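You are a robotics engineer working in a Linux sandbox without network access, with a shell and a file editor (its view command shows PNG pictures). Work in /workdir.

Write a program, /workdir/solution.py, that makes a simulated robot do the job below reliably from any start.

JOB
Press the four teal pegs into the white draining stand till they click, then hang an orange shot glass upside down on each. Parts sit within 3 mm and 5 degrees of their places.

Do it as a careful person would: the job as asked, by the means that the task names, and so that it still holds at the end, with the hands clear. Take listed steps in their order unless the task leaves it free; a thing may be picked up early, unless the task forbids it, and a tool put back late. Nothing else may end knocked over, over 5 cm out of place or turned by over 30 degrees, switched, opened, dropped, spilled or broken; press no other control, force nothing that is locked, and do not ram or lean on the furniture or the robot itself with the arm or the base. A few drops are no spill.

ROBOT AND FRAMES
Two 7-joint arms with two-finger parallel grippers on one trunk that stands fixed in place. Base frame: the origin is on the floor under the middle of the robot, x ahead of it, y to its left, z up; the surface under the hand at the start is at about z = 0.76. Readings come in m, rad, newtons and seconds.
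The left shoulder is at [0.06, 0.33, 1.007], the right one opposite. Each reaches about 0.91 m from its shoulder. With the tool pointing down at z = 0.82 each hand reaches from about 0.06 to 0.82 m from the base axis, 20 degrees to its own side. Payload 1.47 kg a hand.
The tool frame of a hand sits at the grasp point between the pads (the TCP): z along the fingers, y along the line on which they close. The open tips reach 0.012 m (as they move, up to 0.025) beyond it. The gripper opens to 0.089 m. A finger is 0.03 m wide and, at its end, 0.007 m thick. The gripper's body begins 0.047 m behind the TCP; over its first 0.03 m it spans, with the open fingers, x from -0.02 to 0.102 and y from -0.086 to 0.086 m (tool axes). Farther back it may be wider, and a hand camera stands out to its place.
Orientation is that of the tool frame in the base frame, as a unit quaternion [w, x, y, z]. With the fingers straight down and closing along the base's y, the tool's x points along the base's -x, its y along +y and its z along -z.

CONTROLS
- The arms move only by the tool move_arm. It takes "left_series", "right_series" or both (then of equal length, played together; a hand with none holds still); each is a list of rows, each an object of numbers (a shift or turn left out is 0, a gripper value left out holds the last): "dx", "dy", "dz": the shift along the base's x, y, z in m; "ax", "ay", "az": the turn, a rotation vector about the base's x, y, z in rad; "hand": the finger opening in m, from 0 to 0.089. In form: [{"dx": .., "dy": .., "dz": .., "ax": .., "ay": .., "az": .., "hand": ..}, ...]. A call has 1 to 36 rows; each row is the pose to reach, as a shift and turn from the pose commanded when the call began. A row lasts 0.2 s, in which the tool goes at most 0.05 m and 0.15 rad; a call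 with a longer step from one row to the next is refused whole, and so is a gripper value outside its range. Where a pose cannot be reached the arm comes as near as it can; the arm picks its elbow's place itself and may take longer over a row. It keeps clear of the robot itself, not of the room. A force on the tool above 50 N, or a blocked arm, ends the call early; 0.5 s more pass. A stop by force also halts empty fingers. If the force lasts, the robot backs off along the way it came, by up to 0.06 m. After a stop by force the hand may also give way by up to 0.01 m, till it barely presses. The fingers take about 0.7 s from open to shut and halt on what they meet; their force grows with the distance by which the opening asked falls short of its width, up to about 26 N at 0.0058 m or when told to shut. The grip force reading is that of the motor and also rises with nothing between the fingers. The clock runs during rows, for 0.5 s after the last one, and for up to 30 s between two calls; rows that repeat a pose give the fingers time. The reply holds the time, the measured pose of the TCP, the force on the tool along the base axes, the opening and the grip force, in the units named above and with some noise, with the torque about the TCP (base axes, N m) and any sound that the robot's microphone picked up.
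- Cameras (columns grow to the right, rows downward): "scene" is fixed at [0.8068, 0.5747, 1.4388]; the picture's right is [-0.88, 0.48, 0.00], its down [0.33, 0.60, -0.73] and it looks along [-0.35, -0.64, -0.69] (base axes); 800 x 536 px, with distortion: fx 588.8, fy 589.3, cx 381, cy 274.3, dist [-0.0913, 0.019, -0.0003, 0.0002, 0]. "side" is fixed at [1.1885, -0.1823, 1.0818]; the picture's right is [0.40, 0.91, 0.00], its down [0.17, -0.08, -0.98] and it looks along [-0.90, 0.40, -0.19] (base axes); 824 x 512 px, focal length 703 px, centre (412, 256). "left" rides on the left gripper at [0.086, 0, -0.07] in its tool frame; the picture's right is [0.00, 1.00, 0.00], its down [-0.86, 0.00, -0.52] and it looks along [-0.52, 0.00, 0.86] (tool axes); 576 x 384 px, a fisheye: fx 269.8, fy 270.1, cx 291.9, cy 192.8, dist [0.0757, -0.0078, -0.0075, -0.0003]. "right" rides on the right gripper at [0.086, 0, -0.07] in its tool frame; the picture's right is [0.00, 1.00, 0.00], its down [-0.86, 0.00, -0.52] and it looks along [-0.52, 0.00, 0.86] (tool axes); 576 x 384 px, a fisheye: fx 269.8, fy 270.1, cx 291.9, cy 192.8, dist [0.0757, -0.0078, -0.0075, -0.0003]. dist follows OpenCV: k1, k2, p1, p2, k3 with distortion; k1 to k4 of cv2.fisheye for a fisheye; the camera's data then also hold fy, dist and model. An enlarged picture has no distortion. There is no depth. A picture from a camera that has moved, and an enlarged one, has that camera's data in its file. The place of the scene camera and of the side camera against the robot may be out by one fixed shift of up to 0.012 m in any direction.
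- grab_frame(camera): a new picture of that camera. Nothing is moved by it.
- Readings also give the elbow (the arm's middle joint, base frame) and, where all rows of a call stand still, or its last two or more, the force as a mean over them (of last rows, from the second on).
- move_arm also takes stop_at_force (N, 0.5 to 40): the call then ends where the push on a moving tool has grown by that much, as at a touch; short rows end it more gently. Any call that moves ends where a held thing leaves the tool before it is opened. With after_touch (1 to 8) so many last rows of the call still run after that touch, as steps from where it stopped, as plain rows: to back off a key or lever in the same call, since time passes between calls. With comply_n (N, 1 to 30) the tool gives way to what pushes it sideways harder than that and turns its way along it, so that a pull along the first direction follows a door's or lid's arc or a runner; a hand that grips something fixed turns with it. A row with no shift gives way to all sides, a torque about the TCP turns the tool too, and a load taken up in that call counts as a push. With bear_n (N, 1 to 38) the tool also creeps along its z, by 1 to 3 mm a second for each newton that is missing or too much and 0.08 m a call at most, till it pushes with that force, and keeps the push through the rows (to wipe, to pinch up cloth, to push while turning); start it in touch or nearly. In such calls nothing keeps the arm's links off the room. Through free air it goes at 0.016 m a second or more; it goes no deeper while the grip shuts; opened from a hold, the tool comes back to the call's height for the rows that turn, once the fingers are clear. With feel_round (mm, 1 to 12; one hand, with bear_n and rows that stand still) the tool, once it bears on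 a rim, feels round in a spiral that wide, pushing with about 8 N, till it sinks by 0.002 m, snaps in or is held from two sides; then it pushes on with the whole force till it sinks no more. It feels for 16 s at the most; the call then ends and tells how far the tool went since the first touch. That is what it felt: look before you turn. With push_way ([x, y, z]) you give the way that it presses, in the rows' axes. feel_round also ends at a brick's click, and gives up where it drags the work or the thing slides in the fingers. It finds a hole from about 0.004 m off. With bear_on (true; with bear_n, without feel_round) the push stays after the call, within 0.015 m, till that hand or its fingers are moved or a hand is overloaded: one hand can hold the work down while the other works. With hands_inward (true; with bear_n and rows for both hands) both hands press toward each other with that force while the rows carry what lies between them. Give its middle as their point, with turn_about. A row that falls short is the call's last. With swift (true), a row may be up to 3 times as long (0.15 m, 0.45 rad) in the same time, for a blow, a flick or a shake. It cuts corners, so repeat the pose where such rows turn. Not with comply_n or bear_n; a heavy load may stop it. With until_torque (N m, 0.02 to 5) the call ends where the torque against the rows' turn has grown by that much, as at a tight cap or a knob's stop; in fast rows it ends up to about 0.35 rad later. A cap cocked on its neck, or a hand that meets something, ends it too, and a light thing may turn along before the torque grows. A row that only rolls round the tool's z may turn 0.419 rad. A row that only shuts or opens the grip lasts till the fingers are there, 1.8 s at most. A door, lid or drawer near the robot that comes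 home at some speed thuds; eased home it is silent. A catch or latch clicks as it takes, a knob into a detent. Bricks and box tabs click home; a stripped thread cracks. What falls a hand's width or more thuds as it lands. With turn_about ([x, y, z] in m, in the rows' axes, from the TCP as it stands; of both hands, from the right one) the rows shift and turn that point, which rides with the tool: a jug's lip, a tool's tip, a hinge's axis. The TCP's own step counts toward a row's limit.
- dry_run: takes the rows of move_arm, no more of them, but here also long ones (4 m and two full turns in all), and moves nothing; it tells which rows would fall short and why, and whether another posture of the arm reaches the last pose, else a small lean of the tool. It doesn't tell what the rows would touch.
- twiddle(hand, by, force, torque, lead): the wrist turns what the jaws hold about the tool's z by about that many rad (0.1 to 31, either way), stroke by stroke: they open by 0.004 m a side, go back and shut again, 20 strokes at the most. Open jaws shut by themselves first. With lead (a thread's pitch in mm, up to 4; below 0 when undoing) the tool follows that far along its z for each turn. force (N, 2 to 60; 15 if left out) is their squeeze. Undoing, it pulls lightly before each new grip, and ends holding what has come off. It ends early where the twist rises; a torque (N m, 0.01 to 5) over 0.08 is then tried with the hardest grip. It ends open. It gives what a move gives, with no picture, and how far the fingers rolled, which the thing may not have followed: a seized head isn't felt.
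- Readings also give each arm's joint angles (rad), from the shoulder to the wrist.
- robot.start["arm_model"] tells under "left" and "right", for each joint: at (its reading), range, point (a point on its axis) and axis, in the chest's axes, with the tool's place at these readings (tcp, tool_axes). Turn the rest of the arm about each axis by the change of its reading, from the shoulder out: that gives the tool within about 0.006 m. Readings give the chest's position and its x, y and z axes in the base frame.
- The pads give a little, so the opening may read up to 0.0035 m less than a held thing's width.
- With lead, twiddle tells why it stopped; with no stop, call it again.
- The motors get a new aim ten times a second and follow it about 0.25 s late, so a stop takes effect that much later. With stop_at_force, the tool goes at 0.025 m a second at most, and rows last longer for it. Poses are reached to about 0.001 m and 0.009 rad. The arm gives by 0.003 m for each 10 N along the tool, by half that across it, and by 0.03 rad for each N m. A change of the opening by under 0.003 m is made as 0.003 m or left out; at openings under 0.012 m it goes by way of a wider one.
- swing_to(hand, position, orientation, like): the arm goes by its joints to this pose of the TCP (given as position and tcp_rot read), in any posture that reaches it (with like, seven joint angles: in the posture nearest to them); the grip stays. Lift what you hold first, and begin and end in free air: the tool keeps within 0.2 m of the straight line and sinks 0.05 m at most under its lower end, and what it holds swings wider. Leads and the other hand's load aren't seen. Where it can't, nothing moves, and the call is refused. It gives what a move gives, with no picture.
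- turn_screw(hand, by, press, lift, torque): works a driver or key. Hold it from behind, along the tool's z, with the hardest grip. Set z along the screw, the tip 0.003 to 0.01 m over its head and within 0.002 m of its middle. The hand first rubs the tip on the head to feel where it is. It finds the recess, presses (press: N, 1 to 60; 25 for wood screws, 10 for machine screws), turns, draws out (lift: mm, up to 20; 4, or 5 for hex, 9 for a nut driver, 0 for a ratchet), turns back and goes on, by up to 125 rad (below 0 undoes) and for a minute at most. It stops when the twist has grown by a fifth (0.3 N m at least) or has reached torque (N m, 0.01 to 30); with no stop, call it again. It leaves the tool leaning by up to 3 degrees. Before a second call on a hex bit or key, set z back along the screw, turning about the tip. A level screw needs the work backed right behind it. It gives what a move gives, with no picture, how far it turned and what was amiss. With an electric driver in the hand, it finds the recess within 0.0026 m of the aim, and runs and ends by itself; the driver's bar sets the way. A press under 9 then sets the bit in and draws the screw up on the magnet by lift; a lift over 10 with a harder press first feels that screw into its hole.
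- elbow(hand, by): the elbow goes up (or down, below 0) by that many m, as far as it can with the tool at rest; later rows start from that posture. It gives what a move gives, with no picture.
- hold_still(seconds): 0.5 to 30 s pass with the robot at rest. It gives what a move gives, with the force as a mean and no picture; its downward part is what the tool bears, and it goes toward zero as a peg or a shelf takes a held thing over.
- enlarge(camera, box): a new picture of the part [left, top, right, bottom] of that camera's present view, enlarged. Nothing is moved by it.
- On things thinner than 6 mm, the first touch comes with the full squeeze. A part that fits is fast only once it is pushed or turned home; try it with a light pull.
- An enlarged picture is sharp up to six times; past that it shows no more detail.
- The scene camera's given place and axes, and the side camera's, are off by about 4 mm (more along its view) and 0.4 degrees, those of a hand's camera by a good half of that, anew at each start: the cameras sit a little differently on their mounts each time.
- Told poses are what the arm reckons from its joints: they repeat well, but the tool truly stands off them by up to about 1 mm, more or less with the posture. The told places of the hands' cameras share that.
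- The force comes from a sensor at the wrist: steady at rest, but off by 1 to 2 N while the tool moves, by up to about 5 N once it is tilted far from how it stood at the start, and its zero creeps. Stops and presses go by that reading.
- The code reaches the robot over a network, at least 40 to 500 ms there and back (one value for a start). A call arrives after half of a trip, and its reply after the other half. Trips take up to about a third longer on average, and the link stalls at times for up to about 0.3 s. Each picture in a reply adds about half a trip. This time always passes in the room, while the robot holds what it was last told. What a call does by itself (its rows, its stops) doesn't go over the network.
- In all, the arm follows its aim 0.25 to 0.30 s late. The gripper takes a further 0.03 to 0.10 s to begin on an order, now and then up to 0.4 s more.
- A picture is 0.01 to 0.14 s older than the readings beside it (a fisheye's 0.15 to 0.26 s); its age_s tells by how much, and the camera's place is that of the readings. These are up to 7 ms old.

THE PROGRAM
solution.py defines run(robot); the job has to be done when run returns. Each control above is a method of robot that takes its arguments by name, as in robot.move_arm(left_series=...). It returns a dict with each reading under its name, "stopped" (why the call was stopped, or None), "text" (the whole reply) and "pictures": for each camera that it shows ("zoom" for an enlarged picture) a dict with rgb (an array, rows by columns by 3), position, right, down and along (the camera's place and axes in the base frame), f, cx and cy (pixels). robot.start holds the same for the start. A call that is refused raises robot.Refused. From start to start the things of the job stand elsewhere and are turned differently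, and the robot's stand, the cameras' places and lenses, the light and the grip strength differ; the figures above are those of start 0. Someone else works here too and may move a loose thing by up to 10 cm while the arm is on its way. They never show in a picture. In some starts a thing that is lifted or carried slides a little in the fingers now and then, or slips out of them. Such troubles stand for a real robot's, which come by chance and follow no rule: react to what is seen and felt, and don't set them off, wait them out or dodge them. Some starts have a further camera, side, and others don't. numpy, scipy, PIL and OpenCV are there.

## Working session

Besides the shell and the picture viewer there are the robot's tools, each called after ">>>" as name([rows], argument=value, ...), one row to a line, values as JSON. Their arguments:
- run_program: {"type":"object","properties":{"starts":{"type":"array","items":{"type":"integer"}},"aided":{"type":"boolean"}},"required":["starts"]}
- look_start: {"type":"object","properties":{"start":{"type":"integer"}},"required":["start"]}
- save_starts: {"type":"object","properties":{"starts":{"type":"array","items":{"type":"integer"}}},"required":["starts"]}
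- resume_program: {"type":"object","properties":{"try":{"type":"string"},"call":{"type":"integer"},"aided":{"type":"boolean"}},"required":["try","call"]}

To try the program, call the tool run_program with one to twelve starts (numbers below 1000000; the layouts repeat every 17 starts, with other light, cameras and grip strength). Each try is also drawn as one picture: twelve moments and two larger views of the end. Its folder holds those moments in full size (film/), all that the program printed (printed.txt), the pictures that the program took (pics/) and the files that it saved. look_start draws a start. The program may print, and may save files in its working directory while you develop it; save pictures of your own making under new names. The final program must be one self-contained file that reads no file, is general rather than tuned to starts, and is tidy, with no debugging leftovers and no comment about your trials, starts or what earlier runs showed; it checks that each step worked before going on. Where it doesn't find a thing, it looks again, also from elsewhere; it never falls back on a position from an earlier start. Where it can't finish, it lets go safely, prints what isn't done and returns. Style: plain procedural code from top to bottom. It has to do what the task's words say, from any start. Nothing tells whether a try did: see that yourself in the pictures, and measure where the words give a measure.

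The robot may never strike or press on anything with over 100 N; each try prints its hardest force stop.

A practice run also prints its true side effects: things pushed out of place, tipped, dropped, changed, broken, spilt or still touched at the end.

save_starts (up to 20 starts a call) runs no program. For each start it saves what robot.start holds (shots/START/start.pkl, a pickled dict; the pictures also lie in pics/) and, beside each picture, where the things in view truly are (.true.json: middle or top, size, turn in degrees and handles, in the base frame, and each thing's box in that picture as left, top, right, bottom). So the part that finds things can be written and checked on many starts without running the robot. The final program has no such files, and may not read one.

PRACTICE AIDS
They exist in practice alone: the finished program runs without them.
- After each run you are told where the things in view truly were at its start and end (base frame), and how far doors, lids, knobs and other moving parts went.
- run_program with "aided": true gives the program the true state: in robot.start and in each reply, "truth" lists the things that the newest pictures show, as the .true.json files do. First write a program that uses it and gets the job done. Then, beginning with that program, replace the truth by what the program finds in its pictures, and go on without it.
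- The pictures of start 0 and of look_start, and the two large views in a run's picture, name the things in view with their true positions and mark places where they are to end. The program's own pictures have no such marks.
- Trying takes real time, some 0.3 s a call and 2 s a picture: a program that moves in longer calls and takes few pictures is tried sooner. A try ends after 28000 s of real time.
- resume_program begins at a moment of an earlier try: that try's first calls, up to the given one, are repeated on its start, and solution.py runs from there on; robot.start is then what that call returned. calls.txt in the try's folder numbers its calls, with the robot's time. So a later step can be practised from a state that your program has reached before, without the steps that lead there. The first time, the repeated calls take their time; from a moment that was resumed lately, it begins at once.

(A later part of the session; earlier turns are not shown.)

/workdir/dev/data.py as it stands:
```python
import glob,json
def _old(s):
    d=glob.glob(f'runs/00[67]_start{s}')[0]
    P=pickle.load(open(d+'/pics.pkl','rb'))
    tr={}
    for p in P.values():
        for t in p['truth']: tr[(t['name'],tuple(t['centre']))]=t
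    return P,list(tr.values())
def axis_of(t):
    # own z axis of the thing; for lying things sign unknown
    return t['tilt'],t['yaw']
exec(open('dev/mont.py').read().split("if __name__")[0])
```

```bash
cd /workdir && cat src/5_job.py; cat dev/wrap.py dev/build.sh dev/lib.py
```

```text
# ---------------------------------------------------------------- grips

# Kind; whether the grip can put the thing in its place; where along the axis the pads lie; the width there;
# then, the better ones first: leans from the axis, how far the fingertips go past it, how much wider the jaws open.
GRIPS = [("peg", True, 0.0765, 0.027, (30, 40), (0.0128,), (0.018, 0.01)),
         ("peg", False, 0.034, 0.014, (90, 105, 75, 120, 60), (0.008, 0.005, 0.002), (0.026, 0.014, 0.008)),
         ("peg", False, 0.0125, 0.0216, (160, 145), (0.012,), (0.018,)),
         ("glass", True, 0.052, 0.04, (30, 40), (0.012,), (0.022, 0.012)),
         ("glass", False, 0.01, 0.045, (160, 145), (0.0113,), (0.021, 0.011)),
         ("glass", False, 0.014, 0.045, (90, 105, 120, 75, 135), (0.01, 0.004), (0.021, 0.011))]
FINGER_CORNER = np.array([-0.0135, 0.0, 0.0245])
HARDEST_PRESS = 42.0


@functools.lru_cache(maxsize=None)
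def grips(kind, placing):
    """Ways to hold the thing, each with the tool's pose in the thing's frame."""
    found = []
    for _, _, height, width, leans, pasts, gaps in (g for g in GRIPS if g[:2] == (kind, placing)):
        for lean, past, heading, flip in itertools.product(leans, pasts, range(0, 360, 15), range(2 - placing)):
            rotation = pointing(heading, lean) @ turn(np.pi * flip * Z)
            pose = pose_of(height * Z - (reach_of_tips(width) - past) * rotation[:, 2], rotation)
            found.append({"pose": pose, "width": width, "gaps": gaps, "placing": placing,
                          "reluctance": 0.2 * leans.index(lean) + 0.5 * pasts.index(past)})
    return found


def way_up(tool):
    """Upward, within the plane of the pads."""
    return unit(Z - tool[2, 1] * tool[:3, 1])


def forward_of(tool):
    return unit(tool[:3, 2] * [1, 1, 0])


def choose_grip(w, hand, thing, placing, margin):
    """The easiest grip that the hand gets to with this margin all round, or None."""
    options = [grip for grip in grips(thing["kind"], placing) if (thing["pose"] @ grip["pose"])[2, 2] < -0.6]
    if not options:
        return None
    tools = np.array([thing["pose"] @ grip["pose"] for grip in options])
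    strain = postures(w.arms[hand], tools, FIRST_GUESSES[::3])[1] + 2 * np.abs(tools[:, 2, 1])
    costs = [(strain[i] + grip["reluctance"] + 0.3 * j, i, gap) for i, grip in enumerate(options)
             for j, gap in enumerate(grip["gaps"]) if np.isfinite(strain[i])]
    for cost, i, gap in sorted(costs):
        opening = round(options[i]["width"] + gap, 3)
        stages = [(0.0, round(options[i]["width"] + 0.008, 3))] + [(up, opening) for up in (0.0, 0.012, 0.03, 0.06)]
        if all(room_distance(w, place(tools[i], hand_points(width)) + up * way_up(tools[i])) > margin for up, width in stages):
            return dict(options[i], opening=opening, cost=cost)
    return None


def choose_socket(w, hand, kind, in_hand, opening, sockets):
    """The socket that this hand serves most easily, its outer ones first, and the thing's turn there; or None."""
    options = [(k, turn(np.radians(heading) * Z)) for k in sockets for heading in range(0, 360, 10)]
    tools = np.array([pose_of(seat(w, kind, k), rotation) @ np.linalg.inv(in_hand) for k, rotation in options])
    costs = postures(w.arms[hand], tools, FIRST_GUESSES[3:4])[1] - 3 * SIDE[hand] * (tools[:, 1, 3] - w.stand[1, 3])
    for i in np.argsort(costs)[:np.isfinite(costs).sum()]:
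        if room_distance(w, place(tools[i], hand_points(opening))) > 0.003:
            return {"socket": options[i][0], "turn": options[i][1], "across": hand != HANDS[options[i][0] < 2]}
    return None


def choose_pick(w, kind, sockets):
    """Which thing to take next, with which hand and grip: awkward ones first, while both hands have sockets left."""
    usual = grips(kind, True)[0]
    places = {hand: choose_socket(w, hand, kind, np.linalg.inv(usual["pose"]), 0.05, sockets) for hand in HANDS}
    loose = [thing for thing in w.things if thing["kind"] == kind and socket_of(w, thing) is None]
    loose.sort(key=lambda t: abs(t["pose"][2, 2]) - abs(t["pose"][1, 3] - w.stand[1, 3]))
    for margin, thing in itertools.product((0.003, 0.0015), loose):
        plans = []
        for hand, placing in itertools.product(HANDS, (True, False)):
            end = places[hand if placing else OTHER[hand]]
            grip = end and choose_grip(w, hand, thing, placing, margin)
            if grip:
                plans.append((grip["cost"] + end["across"] + 5 * (not placing), hand, grip))
        if plans:
            return (thing,) + min(plans, key=lambda plan: plan[0])[1:]
    return None


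# ---------------------------------------------------------------- taking, handing over and putting down

def close_on(w, hand, thing, grip):
    play(w, hand, [{"hand": 0.0}])
    if abs(width_of(w, hand) - grip["width"]) > 0.0045:
        set_width(w, hand, grip["opening"])
        raise Setback(f"the {hand} hand didn't get hold of the {thing['kind']}")
    tool = tool_pose(w, hand)
    centred = shifted(thing["pose"], -local(tool, place(thing["pose"], grip["pose"][:3, 3]))[1] * tool[:3, 1])
    w.held[hand] = dict(grip, kind=thing["kind"], in_hand=np.linalg.inv(tool) @ centred)
    w.things = [other for other in w.things if other is not thing]


def let_go(w, hand):
    """Open the hand; gives the thing as it is left."""
    (kind, pose), opening = held_at(w, hand), w.held[hand]["opening"]
    w.held[hand] = None
    set_width(w, hand, opening)
    return {"kind": kind, "pose": pose}


def back_out(w, hand, step=0.02):
    """Leave a tight place by the way noted on going in."""
    way_out, w.way_out[hand] = w.way_out[hand], None
    if way_out is not None:
        glide(w, hand, [way_out], step)


def reach_for(w, hand, thing, grip):
    """From above the thing: look, go down with care and shut the fingers on it."""
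    up = way_up(thing["pose"] @ grip["pose"])
    for height in (0.09, 0.035):
        glide(w, hand, [shifted(thing["pose"] @ grip["pose"], height * up)], 0.02)
        find_again(look_at(w, hand, [(thing["kind"], thing["pose"])]), thing)
        w.way_out[hand] = shifted(thing["pose"] @ grip["pose"], 0.11 * up)
    goal = thing["pose"] @ grip["pose"]
    glide(w, hand, [shifted(goal, 0.025 * up)], within=0.001)
    glide(w, hand, [goal], 0.003, within=0.001, stop_at_force=4)
    close_on(w, hand, thing, grip)


def pick_up(w, hand, thing, grip):
    park(w, OTHER[hand])
    set_width(w, hand, grip["opening"])
    goal = thing["pose"] @ grip["pose"]
    travel(w, hand, shifted(goal, 0.09 * way_up(goal)), then=[goal])
    reach_for(w, hand, thing, grip)
    glide(w, hand, [shifted(tool_pose(w, hand), 0.02 * way_up(goal))], 0.004)
    back_out(w, hand)
    measure_held(w, hand, [look_at(w, hand, [held_at(w, hand)])])


def grips_beside(thing):
    """The placing grips that the other hand can take while this one holds the thing."""
    giver = np.vstack([hand_points(round(thing[key], 3)) for key in ("width", "opening")])
    giver, options = local(thing["in_hand"], giver), []
    for grip in grips(thing["kind"], True):
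        points = local(grip["pose"], giver)
        gap = min(hand_distance(points, grip["width"] + grip["gaps"][0]), hand_distance(points, grip["width"]),
                  hand_distance(points + 0.03 * Z, grip["width"] + grip["gaps"][0]))
        if gap > 0.003:
            options.append(dict(grip, opening=round(grip["width"] + grip["gaps"][0], 3),
                                cost=grip["reluctance"] + 150 * max(0.012 - gap, 0)))
    return options


def choose_meeting(w, giver):
    """Where and how the thing is held out between the arms, and the grip with which the other hand takes it."""
    thing, taker, plans = w.held[giver], OTHER[giver], []
    options = sorted(grips_beside(thing), key=lambda grip: grip["cost"])
    poses = []
    for heading, rise, spin in itertools.product(range(45, 150, 25), (-30, -5, 20, 45), range(0, 360, 30)):
        axis = turn(np.radians(heading) * SIDE[taker] * Z) @ turn(-np.radians(rise) * Y) @ X
        poses.append(along(MEETING - LENGTH[thing["kind"]] / 2 * axis, axis) @ pose_of(0 * Z, turn(np.radians(spin) * Z)))
    tools = np.array(poses) @ np.linalg.inv(thing["in_hand"])
    strain = postures(w.arms[giver], tools)[1] + np.where(tools[:, 2, 2] < 0.1, 0, np.inf)
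    pairs = [(i, grip) for i in np.argsort(strain)[:40] for grip in options[:16]]
    if pairs:
        takes = np.array([poses[i] @ grip["pose"] for i, grip in pairs])
        costs = postures(w.arms[taker], takes)[1] + [strain[i] + grip["cost"] for i, grip in pairs]
        for j in np.argsort(costs)[:np.isfinite(costs).sum()]:
            i, grip = pairs[j]
            waiting = shifted(takes[j], -0.09 * takes[j][:3, 2])
            if all(room_distance(w, place(tool, hand_points(0.066))) > 0.02 for tool in (tools[i], takes[j], waiting)):
                return tools[i], grip
    raise Setback(f"the {thing['kind']} can't be handed over")


def hand_over(w, giver):
    taker, kind = OTHER[giver], w.held[giver]["kind"]
    offer, grip = choose_meeting(w, giver)
    park(w, taker)
    travel(w, giver, offer, then=[shifted(offer, -0.09 * offer[:3, 2])])
    set_width(w, taker, grip["opening"])
    measure_held(w, giver, [look_at(w, giver, [held_at(w, giver)])])
    goal = held_at(w, giver)[1] @ grip["pose"]
    w.way_out[taker] = shifted(goal, -0.09 * goal[:3, 2])
    travel(w, taker, w.way_out[taker], then=[goal])
    glide(w, taker, [shifted(goal, -0.04 * goal[:3, 2])], 0.02)
    measure_held(w, giver, [look_at(w, hand, [held_at(w, giver)]) for hand in HANDS])
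    goal = held_at(w, giver)[1] @ grip["pose"]
    glide(w, taker, [shifted(goal, -0.03 * goal[:3, 2])], within=0.001)
    glide(w, taker, [goal], 0.004, within=0.001, stop_at_force=4)
    close_on(w, taker, {"kind": kind, "pose": held_at(w, giver)[1]}, grip)
    w.way_out = {taker: None, giver: shifted(offer, -0.09 * offer[:3, 2])}
    let_go(w, giver)
    back_out(w, giver)
    measure_held(w, taker, [look_at(w, hand, [held_at(w, taker)]) for hand in HANDS])
    park(w, giver)
    return taker


# ---------------------------------------------------------------- pegs and glasses

def insert_peg(w, hand, k, rotation):
    """Put the held peg into the socket as far as it goes freely, and let go of it."""
    def over_socket():
        return pose_of(place(w.stand, SOCKETS[k]), rotation) @ np.linalg.inv(w.held[hand]["in_hand"])

    aside = 0.016 * Z - 0.026 * forward_of(over_socket())
    travel(w, hand, shifted(over_socket(), aside), then=[shifted(over_socket(), -SPIGOT * Z)])
    for nudge in 0.001 * np.array([0 * X, 0 * X, X, -X, Y, -Y]):
        socket = {"kind": "socket", "pose": pose_of(place(w.stand, SOCKETS[k]))}
        view = look_at(w, hand, [held_at(w, hand), ("socket", socket["pose"])])
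        measure_held(w, hand, [view])
        find_again(view, socket)
        w.stand = shifted(w.stand, socket["pose"][:3, 3] - place(w.stand, SOCKETS[k]))
        goal = shifted(over_socket(), nudge)
        w.way_out[hand] = shifted(goal, 0.02 * Z)
        glide(w, hand, [shifted(goal, 0.016 * Z), shifted(goal, 0.006 * Z)], 0.01, within=0.0004)
        clicks = w.clicks
        for _ in range(2):
            move(w, hand, [shifted(goal, -0.016 * Z)], 0.002, stop_at_force=5)
            if tool_pose(w, hand)[2, 3] < goal[2, 3] - 0.006:
                let_go(w, hand)
                w.things.append({"kind": "peg", "pose": pose_of(seat(w, "peg", k))})
                w.clicked |= {k} if w.clicks > clicks else set()
                w.way_out[hand] = shifted(goal, 0.035 * Z)
                return back_out(w, hand)
        back_out(w, hand, 0.005)
        glide(w, hand, [shifted(goal, aside)], 0.01)
    raise Setback("a peg doesn't go into its socket")


def press_peg(w, k):
    """Press on the peg's head with the shut fingers, a little harder at each step, till it clicks."""
    peg, hand = placed(w, "peg")[k], HANDS[k < 2]
    x, y, _ = peg["pose"][:3, 3] - w.arms[hand]["points"][0]
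    rotation = pointing(np.degrees(np.arctan2(y, x)), 30)

    def on_head():
        return pose_of(np.r_[peg["pose"][:2, 3], seat(w, "peg", k)[2] + LENGTH["peg"] + 0.001] - rotation @ FINGER_CORNER, rotation)

    park(w, OTHER[hand])
    set_width(w, hand, 0.045)
    travel(w, hand, shifted(on_head(), 0.02 * Z))
    find_again(look_at(w, hand, [("peg", peg["pose"])]), peg)
    set_width(w, hand, 0.0)
    goal, w.way_out[hand] = on_head(), shifted(on_head(), 0.04 * Z)
    glide(w, hand, [shifted(goal, 0.012 * Z)], within=0.001)
    unloaded, clicks, pushed = w.reading[hand + "_force"][2], w.clicks, np.zeros(6)
    move(w, hand, [shifted(goal, -0.006 * Z)], 0.002, stop_at_force=3)
    if abs(tool_pose(w, hand)[2, 3] - goal[2, 3]) > 0.004:
        raise Setback("a peg's head isn't at the height that it should have")
    force = 0.0
    while w.clicks == clicks and force < HARDEST_PRESS and pushed[2] > -0.07:
        step = 0.8 * difference(tool_pose(w, hand), goal)
        step[2] = -0.002
        if play(w, hand, [row_of(step)]):
            raise Setback("the press on a peg was stopped")
        pushed, force = pushed + step, w.reading[hand + "_force"][2] - unloaded
    play(w, hand, [row_of(-share * pushed) for share in np.linspace(0.2, 1, 5)])
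    back_out(w, hand)
    if w.clicks == clicks:
        raise Setback("a peg didn't click")
    w.clicked.add(k)


def lower_glass(w, hand, peg, rotation):
    """Lower the held glass over the peg till it rests on the head; let go and see where it hangs."""
    goal = pose_of(place(peg["pose"], (LENGTH["peg"] - GLASS_DEPTH) * Z), rotation) @ np.linalg.inv(w.held[hand]["in_hand"])
    w.way_out[hand] = shifted(goal, (GLASS_DEPTH + 0.015) * Z)
    glide(w, hand, [shifted(goal, 0.009 * Z)], 0.005, within=0.0005, stop_at_force=3)
    if not move(w, hand, [shifted(goal, -0.01 * Z)], 0.0015, stop_at_force=2.5):
        raise Setback("the glass met no peg")
    let_go(w, hand)
    glass = {"kind": "glass", "pose": pose_of(place(peg["pose"], (LENGTH["peg"] - GLASS_DEPTH) * Z), rotation)}
    w.things.append(glass)
    w.way_out[hand] = shifted(goal, 0.05 * Z)
    back_out(w, hand, 0.01)
    find_again(look_at(w, hand, [("glass", glass["pose"])]), glass)
    return glass


def hang_glass(w, hand, k, rotation):
    peg = placed(w, "peg")[k]

    def over_peg():
        return pose_of(place(peg["pose"], (LENGTH["peg"] + 0.015) * Z), rotation) @ np.linalg.inv(w.held[hand]["in_hand"])

    travel(w, hand, shifted(over_peg(), -0.05 * forward_of(over_peg())), then=[shifted(over_peg(), -0.07 * Z)])
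    view = look_at(w, hand, [held_at(w, hand), ("peg", peg["pose"])])
    measure_held(w, hand, [view])
    find_again(view, peg)
    glide(w, hand, [over_peg()], 0.02, within=0.001)
    lower_glass(w, hand, peg, rotation)


def bring(w, kind, sockets):
    """Get a thing of this kind into a hand that can place it; gives that hand, the socket and the thing's turn."""
    hand = next((hand for hand in HANDS if w.held[hand]), None)
    if hand is None:
        plan = choose_pick(w, kind, sockets)
        if plan is None:
            raise Setback(f"no {kind} can be taken")
        thing, hand, grip = plan
        pick_up(w, hand, thing, grip)
    if not w.held[hand]["placing"]:
        hand = hand_over(w, hand)
    end = choose_socket(w, hand, kind, w.held[hand]["in_hand"], w.held[hand]["opening"], sockets)
    if end is None:
        raise Setback(f"the {hand} hand reaches no free socket")
    park(w, OTHER[hand])
    return hand, end["socket"], end["turn"]


def work(w):
    while len(w.clicked) < 4:
        standing = [k for k in placed(w, "peg") if k not in w.clicked]
        if standing:
            press_peg(w, standing[0])
        else:
            insert_peg(w, *bring(w, "peg", [k for k in range(4) if k not in w.clicked]))
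    while len(placed(w, "glass")) < 4:
        hang_glass(w, *bring(w, "glass", [k for k in range(4) if k not in placed(w, "glass")]))


def begin(robot):
    w = SimpleNamespace(robot=robot, reading=robot.start, stand=None, board=None, things=[], clicked=set(), clicks=0,
                        held=dict.fromkeys(HANDS), way_out=dict.fromkeys(HANDS), calibrated=False,
                        camera_errors=dict.fromkeys(HANDS, np.zeros(6)))
    w.arms = {hand: arm_model(robot.start, hand) for hand in HANDS}
    w.mounts = {hand: np.linalg.inv(tool_pose(w, hand)) @ camera_pose(robot.start["pictures"][hand]) for hand in HANDS}
    return w


def run(robot):
    w = begin(robot)
    for _ in range(5):
        try:
            for hand in HANDS:
                back_out(w, hand)
            survey(w)
            if len(placed(w, "glass")) == 4:
                break
            work(w)
        except (Setback, robot.Refused) as setback:
            print("Setback:", setback)
    for hand in HANDS:
        park(w, hand)

# ================= development wrapper =================
import pickle as _pk, time as _tm, traceback as _tb
np.set_printoptions(precision=4, suppress=True, linewidth=200)
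_D = SimpleNamespace(w=None, truth=None, views=[], log=open("log.txt", "w"), t0=_tm.time(), tag="", depth=0)
def _p(*a):
    t = _D.w.reading["time_s"] if _D.w else 0
    print("%6.1f" % t, *a, file=_D.log, flush=True)
_NAME = {"peg": "teal peg", "glass": "orange shot glass", "stand": "white draining stand", "socket": "white draining stand"}
def _err(kind, pose):
    if not _D.truth: return ""
    L = [t for t in _D.truth if t["name"] == _NAME[kind]]
    if not L: return "(unseen)"
    m = middle(kind, pose)
    if kind in ("socket", "stand"):
        t = L[0]; P = pose_of([t["centre"][0], t["centre"][1], SOCKET_TOP], turn(np.radians(t["yaw"] + 90) * Z))
        c = min(place(P, SOCKETS), key=lambda s: np.linalg.norm(s - m)) if kind == "socket" else P[:3, 3]
        return "err%s yaw%s" % (((m - c) * 1000).round(1), t["yaw"])
    t = min(L, key=lambda t: np.linalg.norm(m - t["centre"]))
    return "err%s tilt%.0f/%s" % (((m - t["centre"]) * 1000).round(1), angle(pose[:3, 2] * (1 if kind == "peg" else -1), Z), t["tilt"])
def _wrap(name, after=None, before=None):
    f = globals()[name]
    def g(*a, **k):
        if before: before(*a, **k)
        r = f(*a, **k)
        if after: after(r, *a, **k)
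        return r
    globals()[name] = g
def _b(w, *a): _D.w = w
_wrap("begin", after=lambda w, r: _b(w))
_mv = make_view
def make_view(picture, hand):
    v = _mv(picture, hand); v["tool"] = tool_pose(_D.w, hand); v["width"] = width_of(_D.w, hand); v["n"] = len(_D.views)
    _D.views.append(v); return v
class _Robot:
    def __init__(s, r): s.r = r; s.start = r.start; s.Refused = r.Refused; s.n = 0
    def __getattr__(s, name):
        def g(**k):
            r = getattr(s.r, name)(**k); s.n += 1
            if name == "enlarge":
                _D.truth = r.get("truth"); r["pictures"]["zoom"]["truth"] = _D.truth; _D.truths.append(_D.truth)
            x = [l for l in r["text"].split("\n") if not l.startswith(("left_", "right_", "chest", "time_s", "left joints", "right joints"))]
            x = [l.replace("the force on the tool changed by as much as was asked", "touch")[:150] for l in x]
            if name == "dry_run":
                if "every row is in reach" not in r["text"]: _p("   dry:", r["text"][:160].replace("\n", " | "))
            elif name != "enlarge" and (x or name == "swing_to"):
                _p("   #%d" % s.n, name, [h for h in HANDS if h + "_series" in k], x, "F", r["left_force"], r["right_force"], "w", r["left_width"], r["right_width"])
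            return r
        return g
_D.truths = []
_fit = fit; _D.last = None
def fit(views, kind, pose, *a, **k):
    r = _fit(views, kind, pose, *a, **k)
    if _D.last is None: _D.last = (views, kind, pose, r)
    elif r[1] > _D.last[3][1]: _D.last = _D.last[:3] + (r,)
    return r
def _show(tag):
    views, kind, p0, (p1, sc) = _D.last
    for v in views: v.setdefault("fits", []).append((tag, kind, p0, p1, sc))
    _p("  ", tag, kind, "v%s" % [v["n"] for v in views], "score %.2f" % sc, "moved%s %.1fdeg" % (((middle(kind, p1) - middle(kind, p0)) * 1000).round(1), angle(p0[:3, 2], p1[:3, 2])), _err(kind, p1))
def _guard(name, tag):
    f = globals()[name]
    def g(*a, **k):
        _D.last = None
        try: return f(*a, **k)
        finally: _show(tag)
    globals()[name] = g
_guard("find_again", "again"); _guard("measure_held", "held")
def _stock(r, w, views):
    _p("STOCK", r, "stand", w.stand[:2, 3], _err("stand", w.stand), "cam", (w.camera_errors["left"] * 1000).round(1), (w.camera_errors["right"] * 1000).round(1), "clicked", w.clicked)
    keep = _D.truth; _D.truth = [t for v in views for t in (_D.truths[v["n"]] or [])]
    for t in w.things: _p("     ", t["kind"], middle(t["kind"], t["pose"]).round(3), t["pose"][:3, 2].round(2), socket_of(w, t), _err(t["kind"], t["pose"]))
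    _D.truth = keep
_wrap("take_stock", after=_stock)
_wrap("find_pegs", after=lambda r, v: _p("   peg scores", [round(float(s), 2) for s, p in r]))
_wrap("find_glasses", after=lambda r, v: _p("   glass scores", {tuple(middle("glass", p).round(2)[:2].tolist()): round(float(s), 2) for s, p in sorted(r, key=lambda f: f[0])}))
_wrap("find_flat", after=lambda r, v, kind, *a: _p("   flat", kind, r[0][:2, 3], "%.2f" % r[1]))
_wrap("pick_up", before=lambda w, h, t, g: _p("PICK #%d" % w.robot.n, h, t["kind"], middle(t["kind"], t["pose"]).round(3), "z", (t["pose"] @ g["pose"])[:3, 2].round(2), "open", g["opening"], "cost %.2f" % g["cost"], "rel %.1f" % g["reluctance"]))
_wrap("close_on", after=lambda r, w, h, t, g: _p("   closed", h, width_of(w, h), "F", w.reading["left_force"], w.reading["right_force"]))
for _n in ("hand_over", "insert_peg", "press_peg", "hang_glass", "set_down", "centre_glass", "survey"):
    if _n in globals(): _wrap(_n, before=lambda w, *a, _n=_n: _p(_n.upper(), "#%d" % w.robot.n, [x for x in a if isinstance(x, (str, int))]))
_gl = glide
def glide(w, hand, path, step=0.04, within=0.003, **o):
    n = w.robot.n; _gl(w, hand, path, step, within, **o)
    d = difference(tool_pose(w, hand), path[-1])
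    if within < 0.0009 or (within < 0.002 and np.linalg.norm(d[:3]) > 0.0012): _p("      glide within", within, "calls", w.robot.n - n, "miss", (d[:3] * 1000).round(1), np.degrees(d[3:]).round(1))
_lg = let_go
def let_go(w, hand):
    kind, pose = held_at(w, hand); _p("   let go", hand, kind, "origin", pose[:3, 3], "tilt %.1f" % angle(pose[:3, 2], Z), "F", w.reading[hand + "_force"]); return _lg(w, hand)
_si = Setback.__init__
def _init(s, *a): _si(s, *a); _p("SETBACK", *a)
Setback.__init__ = _init
_run = run
def run(robot):
    try: _run(_Robot(robot))
    except Exception: _p(_tb.format_exc()); print(_tb.format_exc()[-700:])
    _p("END real %.0f cpu %.0f" % (_tm.time() - _D.t0, _tm.process_time()))
    out = []
    for v, t in zip(_D.views, _D.truths):
        d = {k: x for k, x in v.items() if k not in ("maps", "rgb", "free")}
        d["jpg"] = cv2.imencode(".jpg", v["rgb"], [cv2.IMWRITE_JPEG_QUALITY, 97])[1]; d["truth"] = t; d["mask"] = cv2.imencode(".png", v["free"])[1]; out.append(d)
    _pk.dump(out, open("views.pkl", "wb"))
#!/bin/bash
cd /workdir
python3 - "$@" <<'P'
import glob,sys
s='\n\n'.join(open(f).read() for f in sorted(glob.glob('src/*.py')))
if 'final' not in sys.argv: s+=open('dev/wrap.py').read()
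open('solution.py','w').write(s)
compile(s,'solution.py','exec')
P
import glob,pickle,time,sys
for _f in sorted(glob.glob('src/*.py')): exec(compile(open(_f).read(),_f,'exec'))
np.set_printoptions(precision=4, suppress=True, linewidth=170)
exec(open('dev/data.py').read())
def q2m(q): return Rotation.from_quat([q[1],q[2],q[3],q[0]]).as_matrix()
def old_view(p,h=None):
    h=h or p['hand']; s=p['state']
    v=make_view(p,h); v['tool']=pose_of(s[h+'_position'],q2m(s[h+'_tcp_rot']))
    for box in hand_boxes(s[h+'_width'])[:11]+0.002*np.array([-1,1]*3): hide(v,place(v['tool'],box_points(box,1.0)))
    return v
def draw(view,items,scale=1):
    im=view['rgb'].copy()
    if scale!=1: im=cv2.resize(im,None,fx=scale,fy=scale,interpolation=cv2.INTER_CUBIC)
    for kind,pose,*c in items:
        pts,_=outline(kind,pose,view['camera'][:3,3])
        for u,v in (project(view,pts)+0.5)*scale-0.5:
            if 0<=u<im.shape[1] and 0<=v<im.shape[0]: cv2.circle(im,(int(round(u)),int(round(v))),1,c[0] if c else (255,0,255),-1)
    return im

def load_views(run):
    d=glob.glob(f'runs/{run}*')[0]; V=pickle.load(open(d+'/views.pkl','rb'))
    for v in V:
        v['rgb']=cv2.imdecode(v.pop('jpg'),1); v['free']=cv2.imdecode(v.pop('mask'),0); v['maps']={}
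    return V
def crop(v,items,pts,size=520,gain=1.0,margin=15):
    px=project(v,pts); c=(px.min(0)+px.max(0))/2; h=np.ptp(px,axis=0).max()/2+margin; s=size/(2*h)
    M=np.array([[s,0,size/2-s*c[0]],[0,s,size/2-s*c[1]]])
    im=cv2.warpAffine(v['rgb'],M,(size,size),flags=cv2.INTER_CUBIC)
    im=(255*(im/255.)**gain).astype(np.uint8)
    for kind,pose,*col in items:
        p,_=outline(kind,pose,v['camera'][:3,3])
        for u,w in project(v,p)*s+M[:,2]: cv2.circle(im,(int(round(u)),int(round(w))),1,col[0] if col else (255,0,255),-1)
    return im
```

```bash
cd /workdir && ls runs/ | tail -8; grep -E "STOCK|      peg|      glass|PICK|SETBACK|HAND_OVER|INSERT|PRESS" runs/010_start3/log.txt | head -60 | cut -c1-170
```

```text
008_start0
009_start7
010_start0
010_start12
010_start14
010_start15
010_start2
010_start3
  80.6 STOCK True stand [ 0.7155 -0.07  ] err[0.5 0.  0. ] yaw-90.0 cam [ 0.6 -1.9  0.1  0.9 -0.1  0.3] [ 0.4 -1.3  0.3  0.1  1.5 -0.5] clicked set()
  80.6       peg [ 0.62  -0.184  0.812] [0. 0. 1.] None err[0.6 0.1 0.8] tilt0/0
  80.6       peg [ 0.62  -0.108  0.812] [0. 0. 1.] None err[ 0.6 -0.1  0.7] tilt0/0
  80.6       peg [0.664 0.135 0.772] [-0.07 -1.    0.05] None err[0.3 0.2 0. ] tilt87/88
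  80.6       peg [ 0.651 -0.056  0.782] [ 0.1  -0.99  0.02] None err[0.6 0.6 0.9] tilt89/88
  80.6       glass [ 0.545 -0.108  0.801] [-0. -0. -1.] None err[ 0.2  0.1 -0. ] tilt0/0
  80.6       glass [ 0.545 -0.032  0.801] [-0. -0. -1.] None err[ 0.2 -0.2 -0. ] tilt0/0
  80.6       glass [0.545 0.044 0.801] [-0. -0. -1.] None err[ 0.4 -0.3 -0. ] tilt0/0
  80.6       glass [ 0.545 -0.184  0.801] [-0. -0. -1.] None err[ 0.5  0.3 -0. ] tilt0/0
  80.6 PICK #62 left peg [0.664 0.135 0.772] z [-0.   -0.05 -1.  ] open 0.04 cost 1.40 rel 0.5
 120.9 HAND_OVER #77 ['left']
 149.6 INSERT_PEG #96 ['right', 0]
 168.1 PRESS_PEG #107 [0]
 191.7 PICK #127 left peg [ 0.62  -0.184  0.812] z [ 0.35 -0.35 -0.87] open 0.045 cost 0.82 rel 0.0
 216.1 INSERT_PEG #142 ['left', 3]
 232.2 PRESS_PEG #152 [3]
 254.7 PICK #171 left peg [ 0.62  -0.108  0.812] z [ 0.35 -0.35 -0.87] open 0.045 cost 0.67 rel 0.0
 274.2 INSERT_PEG #185 ['left', 2]
 291.2 PRESS_PEG #196 [2]
 312.6 SETBACK no peg can be taken
 381.7 STOCK True stand [ 0.7159 -0.0701] err[ 0.9 -0.1  0. ] yaw-90.0 cam [ 0.6 -1.9  0.1  0.9 -0.1  0.3] [ 0.4 -1.3  0.3  0.1  1.5 -0.5] clicked {0, 2, 3}
 381.7       peg [ 0.716 -0.184  0.818] [0. 0. 1.] 0 err[ 0.8 -0.1 -0.5] tilt0/0
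 381.7       peg [ 0.716 -0.032  0.818] [0. 0. 1.] 2 err[ 0.9 -0.1 -0.5] tilt0/0
 381.7       peg [0.716 0.044 0.818] [0. 0. 1.] 3 err[ 1.  -0.1 -0.5] tilt0/0
 381.7       peg [ 0.648 -0.057  0.782] [ 0.09 -1.    0.02] None err[0.4 0.5 1.1] tilt89/88
 381.7       glass [ 0.545 -0.108  0.801] [-0. -0. -1.] None err[ 0.2  0.1 -0. ] tilt0/0
 381.7       glass [ 0.545 -0.032  0.801] [-0. -0. -1.] None err[ 0.3 -0.1 -0. ] tilt0/0
 381.7       glass [0.546 0.044 0.801] [-0. -0. -1.] None err[ 0.6 -0.3 -0. ] tilt0/0
 381.7       glass [ 0.546 -0.184  0.801] [-0. -0. -1.] None err[ 0.7  0.1 -0. ] tilt0/0
 381.7 SETBACK no peg can be taken
 466.6 STOCK True stand [ 0.7158 -0.0701] err[ 0.8 -0.1  0. ] yaw-90.0 cam [ 0.6 -1.9  0.1  0.9 -0.1  0.3] [ 0.4 -1.3  0.3  0.1  1.5 -0.5] clicked {0, 2, 3}
 466.6       peg [ 0.716 -0.184  0.818] [0. 0. 1.] 0 err[ 0.8 -0.1 -0.5] tilt0/0
 466.6       peg [ 0.716 -0.032  0.818] [0. 0. 1.] 2 err[ 0.8 -0.1 -0.5] tilt0/0
 466.6       peg [0.716 0.044 0.818] [0. 0. 1.] 3 err[ 0.9 -0.1 -0.5] tilt0/0
 466.6       peg [ 0.648 -0.056  0.782] [ 0.09 -1.    0.04] None err[0.3 0.6 1.2] tilt88/88
 466.6       glass [ 0.545 -0.108  0.801] [-0. -0. -1.] None err[ 0.3  0.1 -0. ] tilt0/0
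 466.6       glass [ 0.545 -0.032  0.801] [-0. -0. -1.] None err[ 0.3 -0.  -0. ] tilt0/0
 466.6       glass [0.545 0.044 0.801] [-0. -0. -1.] None err[ 0.5 -0.4 -0. ] tilt0/0
 466.6       glass [ 0.546 -0.184  0.801] [-0. -0. -1.] None err[ 0.8  0.2 -0. ] tilt0/0
 466.6 SETBACK no peg can be taken
 549.7 STOCK True stand [ 0.7157 -0.0702] err[ 0.7 -0.2  0. ] yaw-90.0 cam [ 0.6 -1.9  0.1  0.9 -0.1  0.3] [ 0.4 -1.3  0.3  0.1  1.5 -0.5] clicked {0, 2, 3}
 549.7       peg [ 0.716 -0.184  0.818] [0. 0. 1.] 0 err[ 0.6 -0.2 -0.5] tilt0/0
 549.7       peg [ 0.716 -0.032  0.818] [0. 0. 1.] 2 err[ 0.7 -0.2 -0.5] tilt0/0
 549.7       peg [0.716 0.044 0.818] [0. 0. 1.] 3 err[ 0.8 -0.2 -0.5] tilt0/0
 549.7       peg [ 0.648 -0.057  0.782] [ 0.1  -1.    0.01] None err[0.3 0.4 1.1] tilt89/88
 549.7       glass [ 0.545 -0.108  0.801] [-0. -0. -1.] None err[ 0.1  0.1 -0. ] tilt0/0
 549.7       glass [ 0.545 -0.032  0.801] [-0. -0. -1.] None err[ 0.2 -0.1 -0. ] tilt0/0
 549.7       glass [0.546 0.044 0.801] [-0. -0. -1.] None err[ 0.6 -0.3 -0. ] tilt0/0
 549.7       glass [ 0.546 -0.184  0.801] [-0. -0. -1.] None err[ 0.5  0.1 -0. ] tilt0/0
 549.7 SETBACK no peg can be taken
 634.9 STOCK True stand [ 0.7158 -0.0702] err[ 0.8 -0.2  0. ] yaw-90.0 cam [ 0.6 -1.9  0.1  0.9 -0.1  0.3] [ 0.4 -1.3  0.3  0.1  1.5 -0.5] clicked {0, 2, 3}
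 634.9       peg [ 0.716 -0.184  0.818] [0. 0. 1.] 0 err[ 0.8 -0.2 -0.5] tilt0/0
 634.9       peg [ 0.716 -0.032  0.818] [0. 0. 1.] 2 err[ 0.8 -0.2 -0.5] tilt0/0
 634.9       peg [0.716 0.044 0.818] [0. 0. 1.] 3 err[ 0.8 -0.2 -0.5] tilt0/0
 634.9       peg [ 0.648 -0.057  0.782] [ 0.09 -1.    0.02] None err[0.3 0.5 1.2] tilt89/88
 634.9       glass [ 0.545 -0.108  0.801] [-0. -0. -1.] None err[ 0.3 -0.  -0. ] tilt0/0
 634.9       glass [ 0.545 -0.032  0.801] [-0. -0. -1.] None err[ 0.3 -0.1 -0. ] tilt0/0
 634.9       glass [0.546 0.044 0.801] [-0. -0. -1.] None err[ 0.6 -0.1 -0. ] tilt0/0
 634.9       glass [ 0.546 -0.184  0.801] [-0. -0. -1.] None err[ 0.8  0.1 -0. ] tilt0/0
 634.9 SETBACK no peg can be taken
```

```bash
cd /workdir && grep -E "STOCK|      peg|PICK|SETBACK|HAND_OVER|INSERT|PRESS" runs/010_start15/log.txt | head -36 | cut -c1-170; echo; grep -B6 -A3 "SETBACK" runs/010_start0/log.txt | cut -c1-200
```

```text
  70.8 STOCK True stand [ 0.7647 -0.0693] err[-0.3  0.7  0. ] yaw-90.0 cam [-1.9  0.1  1.7 -0.1 -0.4 -1.1] [-0.3 -1.3  0.9  3.  -1.   4.5] clicked set()
  70.8       peg [ 0.669 -0.107  0.812] [0. 0. 1.] None err[-0.1  0.7  0.7] tilt0/0
  70.8       peg [ 0.669 -0.183  0.812] [0. 0. 1.] None err[-0.2  0.9  1. ] tilt0/0
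  70.8       peg [0.695 0.075 0.778] [-0.61  0.79 -0.1 ] None err[-0.4  0.4  0.5] tilt96/95
  70.8       peg [0.686 0.131 0.773] [-0.68  0.74  0.02] None err[0.  0.3 0.7] tilt89/88
  70.8 PICK #62 right peg [ 0.669 -0.183  0.812] z [ 0.48  0.13 -0.87] open 0.045 cost 0.74 rel 0.0
 104.5 INSERT_PEG #76 ['right', 0]
 118.2 PRESS_PEG #86 [0]
 140.6 PICK #108 right peg [ 0.669 -0.107  0.812] z [ 0.48  0.13 -0.87] open 0.045 cost 0.70 rel 0.0
 157.5 INSERT_PEG #121 ['right', 1]
 169.4 PRESS_PEG #129 [1]
 191.1 SETBACK no peg can be taken
 254.6 STOCK True stand [ 0.7649 -0.0694] err[-0.1  0.6  0. ] yaw-90.0 cam [-1.9  0.1  1.7 -0.1 -0.4 -1.1] [-0.3 -1.3  0.9  3.  -1.   4.5] clicked {0, 1}
 254.6       peg [ 0.765 -0.183  0.818] [0. 0. 1.] 0 err[ 0.1  0.6 -0.5] tilt0/0
 254.6       peg [ 0.765 -0.107  0.818] [0. 0. 1.] 1 err[ 0.   0.6 -0.5] tilt0/0
 254.6       peg [0.695 0.076 0.778] [-0.61  0.78 -0.09] None err[-0.3  0.8  0.5] tilt95/95
 254.6       peg [0.686 0.132 0.772] [-0.67  0.74  0.01] None err[-0.   0.5  0.3] tilt90/88
 254.6 SETBACK no peg can be taken
 330.5 STOCK True stand [ 0.765  -0.0694] err[0.  0.6 0. ] yaw-90.0 cam [-1.9  0.1  1.7 -0.1 -0.4 -1.1] [-0.3 -1.3  0.9  3.  -1.   4.5] clicked {0, 1}
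 330.5       peg [ 0.765 -0.183  0.818] [0. 0. 1.] 0 err[ 0.3  0.6 -0.5] tilt0/0
 330.5       peg [ 0.765 -0.107  0.818] [0. 0. 1.] 1 err[ 0.1  0.6 -0.5] tilt0/0
 330.5       peg [0.695 0.076 0.779] [-0.62  0.78 -0.08] None err[-0.3  0.7  0.7] tilt94/95
 330.5       peg [0.686 0.131 0.773] [-0.67  0.74  0.01] None err[0.1 0.5 0.6] tilt90/88
 330.5 SETBACK no peg can be taken
 415.4 STOCK True stand [ 0.7649 -0.0693] err[-0.1  0.7  0. ] yaw-90.0 cam [-1.9  0.1  1.7 -0.1 -0.4 -1.1] [-0.3 -1.3  0.9  3.  -1.   4.5] clicked {0, 1}
 415.4       peg [ 0.765 -0.183  0.818] [0. 0. 1.] 0 err[ 0.2  0.7 -0.5] tilt0/0
 415.4       peg [ 0.765 -0.107  0.818] [0. 0. 1.] 1 err[-0.   0.7 -0.5] tilt0/0
 415.4       peg [0.695 0.076 0.778] [-0.6   0.79 -0.11] None err[-0.5  1.   0.4] tilt96/95
 415.4       peg [0.686 0.132 0.772] [-0.67  0.74  0.01] None err[-0.1  0.6  0.3] tilt90/88
 415.4 SETBACK no peg can be taken
 503.4 STOCK True stand [ 0.7649 -0.0693] err[-0.1  0.7  0. ] yaw-90.0 cam [-1.9  0.1  1.7 -0.1 -0.4 -1.1] [-0.3 -1.3  0.9  3.  -1.   4.5] clicked {0, 1}
 503.4       peg [ 0.765 -0.183  0.818] [0. 0. 1.] 0 err[ 0.2  0.7 -0.5] tilt0/0
 503.4       peg [ 0.765 -0.107  0.818] [0. 0. 1.] 1 err[-0.   0.7 -0.5] tilt0/0
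 503.4       peg [0.694 0.076 0.779] [-0.6   0.79 -0.12] None err[-0.5  0.8  0.5] tilt97/95
 503.4       peg [0.686 0.131 0.773] [-0.67  0.74 -0.01] None err[-0.2  0.4  0.6] tilt91/88
 503.4 SETBACK no peg can be taken

 548.1       glide within 0.0005 calls 1 miss [ 0.2  0.  -0. ] [ 0.  -0.2 -0. ]
 548.1    #405 move_arm ['left'] ["stopped in row 8 (left hand): touch; the commanded pose now lies on the row's line, as far along as the tool got"] F [0.2, -1.2, 0.8] [0.4, -0.2, -0.3] w 0.0392 0.06
 550.4    let go left glass origin [0.7657 0.1941 0.8054] tilt 0.2 F [0.2, -1.2, 0.8]
 553.5    again glass v[84] score 0.57 moved[-0.2  0.1  0. ] 0.0deg err[0.6 0.7 0.5] tilt180/180
 553.5 PICK #408 right glass [0.596 0.043 0.801] z [ 0.24  0.24 -0.94] open 0.066 cost 0.50 rel 0.0
 562.8    again glass v[85] score 0.87 moved[ 0.5 -0.1  0. ] 0.0deg err[ 1.1  0.5 -0. ] tilt0/0
 564.6 SETBACK a glass isn't where it was
 564.6    again glass v[86] score 0.05 moved[ 5.9 -3.4  0. ] 0.0deg err[-12.1  81.1  -0. ] tilt0/0
 566.6 SURVEY #417 []
 580.6    flat stand [0.7656 0.0809] 0.46
```

```bash
cd /workdir && grep -n -B14 -A3 "blocked" runs/010_start14/log.txt | head -60 | cut -c1-250; grep -h "snap" runs/010_start*/log.txt runs/009*/log.txt | cut -c1-200 | sed 's/move_arm//' | head -30
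```

```text
55- 259.5 PICK #177 left peg [ 0.669 -0.108  0.812] z [ 0.35 -0.35 -0.87] open 0.045 cost 0.74 rel 0.0
56- 271.8    again peg v[45] score 0.87 moved[-0.7 -0.1  0. ] 0.0deg err[-0.8 -0.4  0.7] tilt0/0
57- 274.0    again peg v[46] score 0.68 moved[ 0.2 -0.   0. ] 0.0deg err[-0.6 -0.5  0.7] tilt0/0
58- 279.7    closed left 0.0265 F [-0.3, 0.5, 0.4] [0.0, 0.5, 0.0]
59- 284.0    held peg v[47] score 0.84 moved[-0.3 -0.8  2.4] 0.4deg err[-0.1 -0.3  2.4] tilt1/1
60- 284.0 INSERT_PEG #192 ['left', 3]
61- 287.4    held peg v[48] score 0.84 moved[ 0.4  0.3 -0.4] 0.1deg err[ 0.  -1.1  2. ] tilt0/0
62- 287.4    again socket v[48] score 0.83 moved[-0.1 -0.5  0. ] 0.0deg err[-0.1 -0.6  0. ] yaw-90.0
63- 293.8       glide within 0.0004 calls 4 miss [-0.1  0.2 -0.1] [-0.1  0.1 -0.2]
64- 293.8    #200 move_arm ['left'] ["stopped in row 12 (left hand): touch; the commanded pose now lies on the row's line, as far along as the tool got"] F [0.3, 0.7, 0.9] [0.1, 0.6, -0.3] w 0.0265 0.0
65- 296.9    let go left peg origin [0.7658 0.0435 0.7812] tilt 0.2 F [0.3, 0.7, 0.9]
66- 299.7 PRESS_PEG #202 [3]
67- 301.6    again peg v[49] score 0.64 moved[-0.5  0.4  0. ] 0.0deg err[-0.6 -0.2 -1.5] tilt0/0
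68- 304.8    #208 move_arm ['left'] ["stopped in row 9 (left hand): touch; the commanded pose now lies on the row's line, as far along as the tool got"] F [0.2, 0.2, 1.1] [-0.2, 0.4, 0.1] w 0.0 0.0
69: 325.4    #226 move_arm ['left'] ['heard: snap', 'stops so far: 1', 'stopped in row 1 (left hand): the arm was blocked; the commanded pose is now the measured one'] F [-2.1, 1.2, 3.2] [0.2, 0.6, 0.0] w 0.0 0.0
70- 327.0 SETBACK the press on a peg was stopped
71- 327.0    #227 move_arm ['left'] ['stops so far: 1'] F [0.5, 0.5, -0.2] [0.0, 0.4, -0.1] w 0.0 0.0
72- 328.7 SURVEY #227 []
--
115- 429.1    #299 move_arm ['left'] ['stops so far: 1'] F [0.9, 0.9, 7.2] [0.4, 0.8, 0.1] w 0.0 0.0
116- 430.1    #300 move_arm ['left'] ['stops so far: 1'] F [0.0, 1.2, 9.2] [0.3, 0.8, -0.3] w 0.0 0.0
117- 431.2    #301 move_arm ['left'] ['stops so far: 1'] F [0.7, 1.1, 10.6] [0.0, 0.7, -0.2] w 0.0 0.0
118- 432.2    #302 move_arm ['left'] ['stops so far: 1'] F [0.0, 1.4, 12.6] [0.4, 0.7, -0.1] w 0.0 0.0
119- 433.3    #303 move_arm ['left'] ['stops so far: 1'] F [-0.8, 1.2, 14.3] [0.1, 0.5, 0.0] w 0.0 0.0
120- 434.4    #304 move_arm ['left'] ['stops so far: 1'] F [-0.1, 1.3, 16.0] [0.1, 0.8, -0.2] w 0.0 0.0
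121- 435.4    #305 move_arm ['left'] ['stops so far: 1'] F [-0.2, 1.6, 17.3] [0.2, 0.9, -0.3] w 0.0 0.0
122- 436.4    #306 move_arm ['left'] ['stops so far: 1'] F [-0.6, 2.2, 19.6] [0.0, 0.7, -0.2] w 0.0 0.0
123- 437.4    #307 move_arm ['left'] ['stops so far: 1'] F [-0.9, 2.2, 21.2] [0.2, 1.1, -0.3] w 0.0 0.0
124- 438.6    #308 move_arm ['left'] ['stops so far: 1'] F [-0.6, 2.0, 22.8] [0.2, 0.4, -0.1] w 0.0 0.0
125- 439.6    #309 move_arm ['left'] ['stops so far: 1'] F [-1.0, 2.1, 24.7] [0.3, 0.6, -0.4] w 0.0 0.0
126- 440.6    #310 move_arm ['left'] ['stops so far: 1'] F [-0.6, 1.3, 26.0] [0.1, 0.6, -0.3] w 0.0 0.0
127- 441.6    #311 move_arm ['left'] ['stops so far: 1'] F [0.4, 0.7, 27.5] [0.4, 0.8, -0.2] w 0.0 0.0
128- 442.7    #312 move_arm ['left'] ['stops so far: 1'] F [-0.2, 0.9, 29.6] [0.3, 0.8, -0.3] w 0.0 0.0
129: 443.7    #313 move_arm ['left'] ['stops so far: 2', 'stopped in row 1 (left hand): the arm was blocked; the commanded pose is now the measured one'] F [-1.4, 1.0, 3.0] [0.7, 0.8, -0.2] w 0.0 0.0
130- 445.3 SETBACK the press on a peg was stopped
131- 445.3    #314 move_arm ['left'] ['stops so far: 2'] F [0.3, 0.4, 0.0] [0.3, 0.8, -0.3] w 0.0 0.0
132- 447.0 SURVEY #314 []
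--
174- 546.5    #385 move_arm ['left'] ['stops so far: 2'] F [-1.6, 1.2, 8.7] [0.3, 0.7, -0.1] w 0.0 0.0
175- 547.6    #386 move_arm ['left'] ['stops so far: 2'] F [-0.7, 0.8, 10.2] [0.3, 1.0, -0.3] w 0.0 0.0
176- 548.7    #387 move_arm ['left'] ['stops so far: 2'] F [-1.5, 0.9, 12.1] [0.4, 0.6, -0.2] w 0.0 0.0
177- 549.8    #388 move_arm ['left'] ['stops so far: 2'] F [-0.3, 0.4, 13.2] [0.1, 0.9, -0.1] w 0.0 0.0
178- 550.8    #389 move_arm ['left'] ['stops so far: 2'] F [-1.5, 1.2, 15.4] [0.6, 0.9, -0.4] w 0.0 0.0
179- 551.9    #390 move_arm ['left'] ['stops so far: 2'] F [-2.5, 1.2, 17.0] [0.2, 0.7, -0.4] w 0.0 0.0
180- 553.0    #391 move_arm ['left'] ['stops so far: 2'] F [-1.8, 1.0, 18.4] [0.5, 0.8, -0.4] w 0.0 0.0
181- 554.0    #392 move_arm ['left'] ['stops so far: 2'] F [-2.9, 1.0, 20.5] [0.4, 1.1, -0.1] w 0.0 0.0
182- 555.0    #393 move_arm ['left'] ['stops so far: 2'] F [-2.0, 0.9, 21.8] [0.3, 0.7, -0.2] w 0.0 0.0
183- 556.0    #394 move_arm ['left'] ['stops so far: 2'] F [-2.5, 1.6, 23.4] [0.4, 1.1, -0.1] w 0.0 0.0
184- 557.1    #395 move_arm ['left'] ['stops so far: 2'] F [-1.7, 0.9, 25.1] [0.3, 0.8, -0.3] w 0.0 0.0
185- 558.1    #396 move_arm ['left'] ['stops so far: 2'] F [-0.8, 1.0, 26.8] [0.3, 1.0, -0.2] w 0.0 0.0
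186- 559.2    #397 move_arm ['left'] ['stops so far: 2'] F [-1.5, 1.5, 28.5] [0.4, 0.8, -0.1] w 0.0 0.0
187- 560.3    #398 move_arm ['left'] ['stops so far: 2'] F [-0.8, 0.6, 29.9] [0.5, 1.1, -0.3] w 0.0 0.0
188: 561.4    #399 move_arm ['left'] ['stops so far: 3', 'stopped in row 1 (left hand): the arm was blocked; the commanded pose is now the measured one'] F [-2.4, 1.0, 3.6] [0.6, 0.9, -0.4] w 0.0 0.0
189- 563.0 SETBACK the press on a peg was stopped
190- 563.0    #400 move_arm ['left'] ['stops so far: 3'] F [-0.2, 0.4, 0.4] [0.3, 0.9, -0.5] w 0.0 0.0
191- 564.6 SURVEY #400 []
--
233- 668.0    #471 move_arm ['left'] ['stops so far: 3'] F [-1.5, 1.0, 8.3] [0.5, 1.1, -0.1] w 0.0 0.0
234- 669.1    #472 move_arm ['left'] ['stops so far: 3'] F [0.2, 1.0, 9.6] [0.3, 1.3, -0.3] w 0.0 0.0
235- 670.2    #473 move_arm ['left'] ['stops so far: 3'] F [-1.1, 1.5, 11.7] [0.0, 1.1, 0.2] w 0.0 0.0
 175.2    #125  ['right'] ['heard: snap'] F [-0.2, -0.6, 0.4] [-1.1, -1.3, 20.6] w 0.04 0.0
 231.5    #172  ['right'] ['heard: snap'] F [-0.5, -0.5, 0.5] [-0.8, -1.3, 20.6] w 0.04 0.0
 297.0    #225  ['left'] ['heard: snap'] F [-1.2, -1.1, 30.8] [0.2, -0.6, -0.3] w 0.0 0.0
 353.4    #274  ['left'] ['heard: snap'] F [-1.0, -1.2, 31.1] [0.3, -0.4, -0.4] w 0.0 0.0
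 165.1    #127  ['right'] ['heard: snap'] F [0.0, 0.0, 0.0] [-1.9, -1.1, 23.0] w 0.0397 0.0
 244.1    #189  ['right'] ['heard: snap'] F [0.3, 0.5, 0.5] [0.7, -1.4, 22.8] w 0.0399 0.0
 297.6    #230  ['left'] ['heard: snap'] F [-0.4, -0.3, 16.7] [-0.1, -0.9, 0.6] w 0.0 0.0
 349.8    #276  ['left'] ['heard: snap'] F [-0.4, 1.0, 28.8] [0.3, -0.7, 0.8] w 0.0 0.0
 195.3    #131  ['right'] ['heard: snap'] F [-0.1, 0.2, 0.1] [-1.5, -0.7, 31.6] w 0.0224 0.0
 255.1    #175  ['right'] ['heard: snap'] F [0.0, -0.1, 0.0] [-2.5, -0.4, 18.7] w 0.0224 0.0
 325.4    #226  ['left'] ['heard: snap', 'stops so far: 1', 'stopped in row 1 (left hand): the arm was blocked; the commanded pose is now the measured one'] F [-2.1, 1.2, 3.2] [0.2, 0.6, 0.0] 
 136.7    #106  ['right'] ['heard: snap'] F [-0.1, -0.4, 0.0] [-1.4, 1.6, 26.3] w 0.0888 0.0
 187.2    #148  ['right'] ['heard: snap'] F [-0.3, -0.1, -0.3] [-0.4, 1.4, 23.5] w 0.0888 0.0
 162.6    #126  ['right'] ['heard: snap'] F [0.2, -0.2, -0.3] [0.3, 0.8, 19.8] w 0.0396 0.0
 217.0    #175  ['right'] ['heard: snap'] F [0.3, -0.1, -0.2] [0.5, 0.4, 29.0] w 0.0396 0.0
 275.0    #226  ['left'] ['heard: snap'] F [-1.1, 0.6, 25.8] [0.0, 0.3, 0.3] w 0.0 0.0
 323.3    #268  ['left'] ['heard: snap'] F [1.0, 0.6, 18.4] [0.0, 0.1, 0.2] w 0.0 0.0
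 187.2    #125  ['right'] ['heard: snap'] F [-0.3, 0.0, -0.3] [-1.1, 1.4, 24.8] w 0.0395 0.0
 250.3    #169  ['left'] ['heard: snap'] F [-1.7, 1.0, 18.7] [0.0, -0.1, 0.2] w 0.0 0.0
 308.1    #212  ['left'] ['heard: snap'] F [-0.3, -0.5, 17.1] [0.0, -0.1, 0.2] w 0.0 0.0
 127.9    #114  ['right'] ["right joints allow a turn about the tool's z of: [3.665, -3.665]", 'heard: snap'] F [-0.1, 0.1, -0.4] [-1.1, -0.1, 25.1] w 0.0888 0.0
 187.9    #164  ['left'] ["left joints allow a turn about the tool's z of: [3.665, -3.665]", 'heard: snap'] F [-2.3, -0.2, 25.7] [0.0, 0.5, 0.3] w 0.0 0.0
 240.7    #212  ['left'] ["left joints allow a turn about the tool's z of: [3.665, -3.665]", 'heard: snap'] F [-1.6, 1.2, 29.2] [0.0, 0.3, 0.6] w 0.0 0.0
 296.3    #259  ['right'] ["right joints allow a turn about the tool's z of: [3.665, -3.665]", 'heard: snap'] F [-0.3, -0.2, 0.1] [-0.8, -0.8, 22.9] w 0.0 0.0
```

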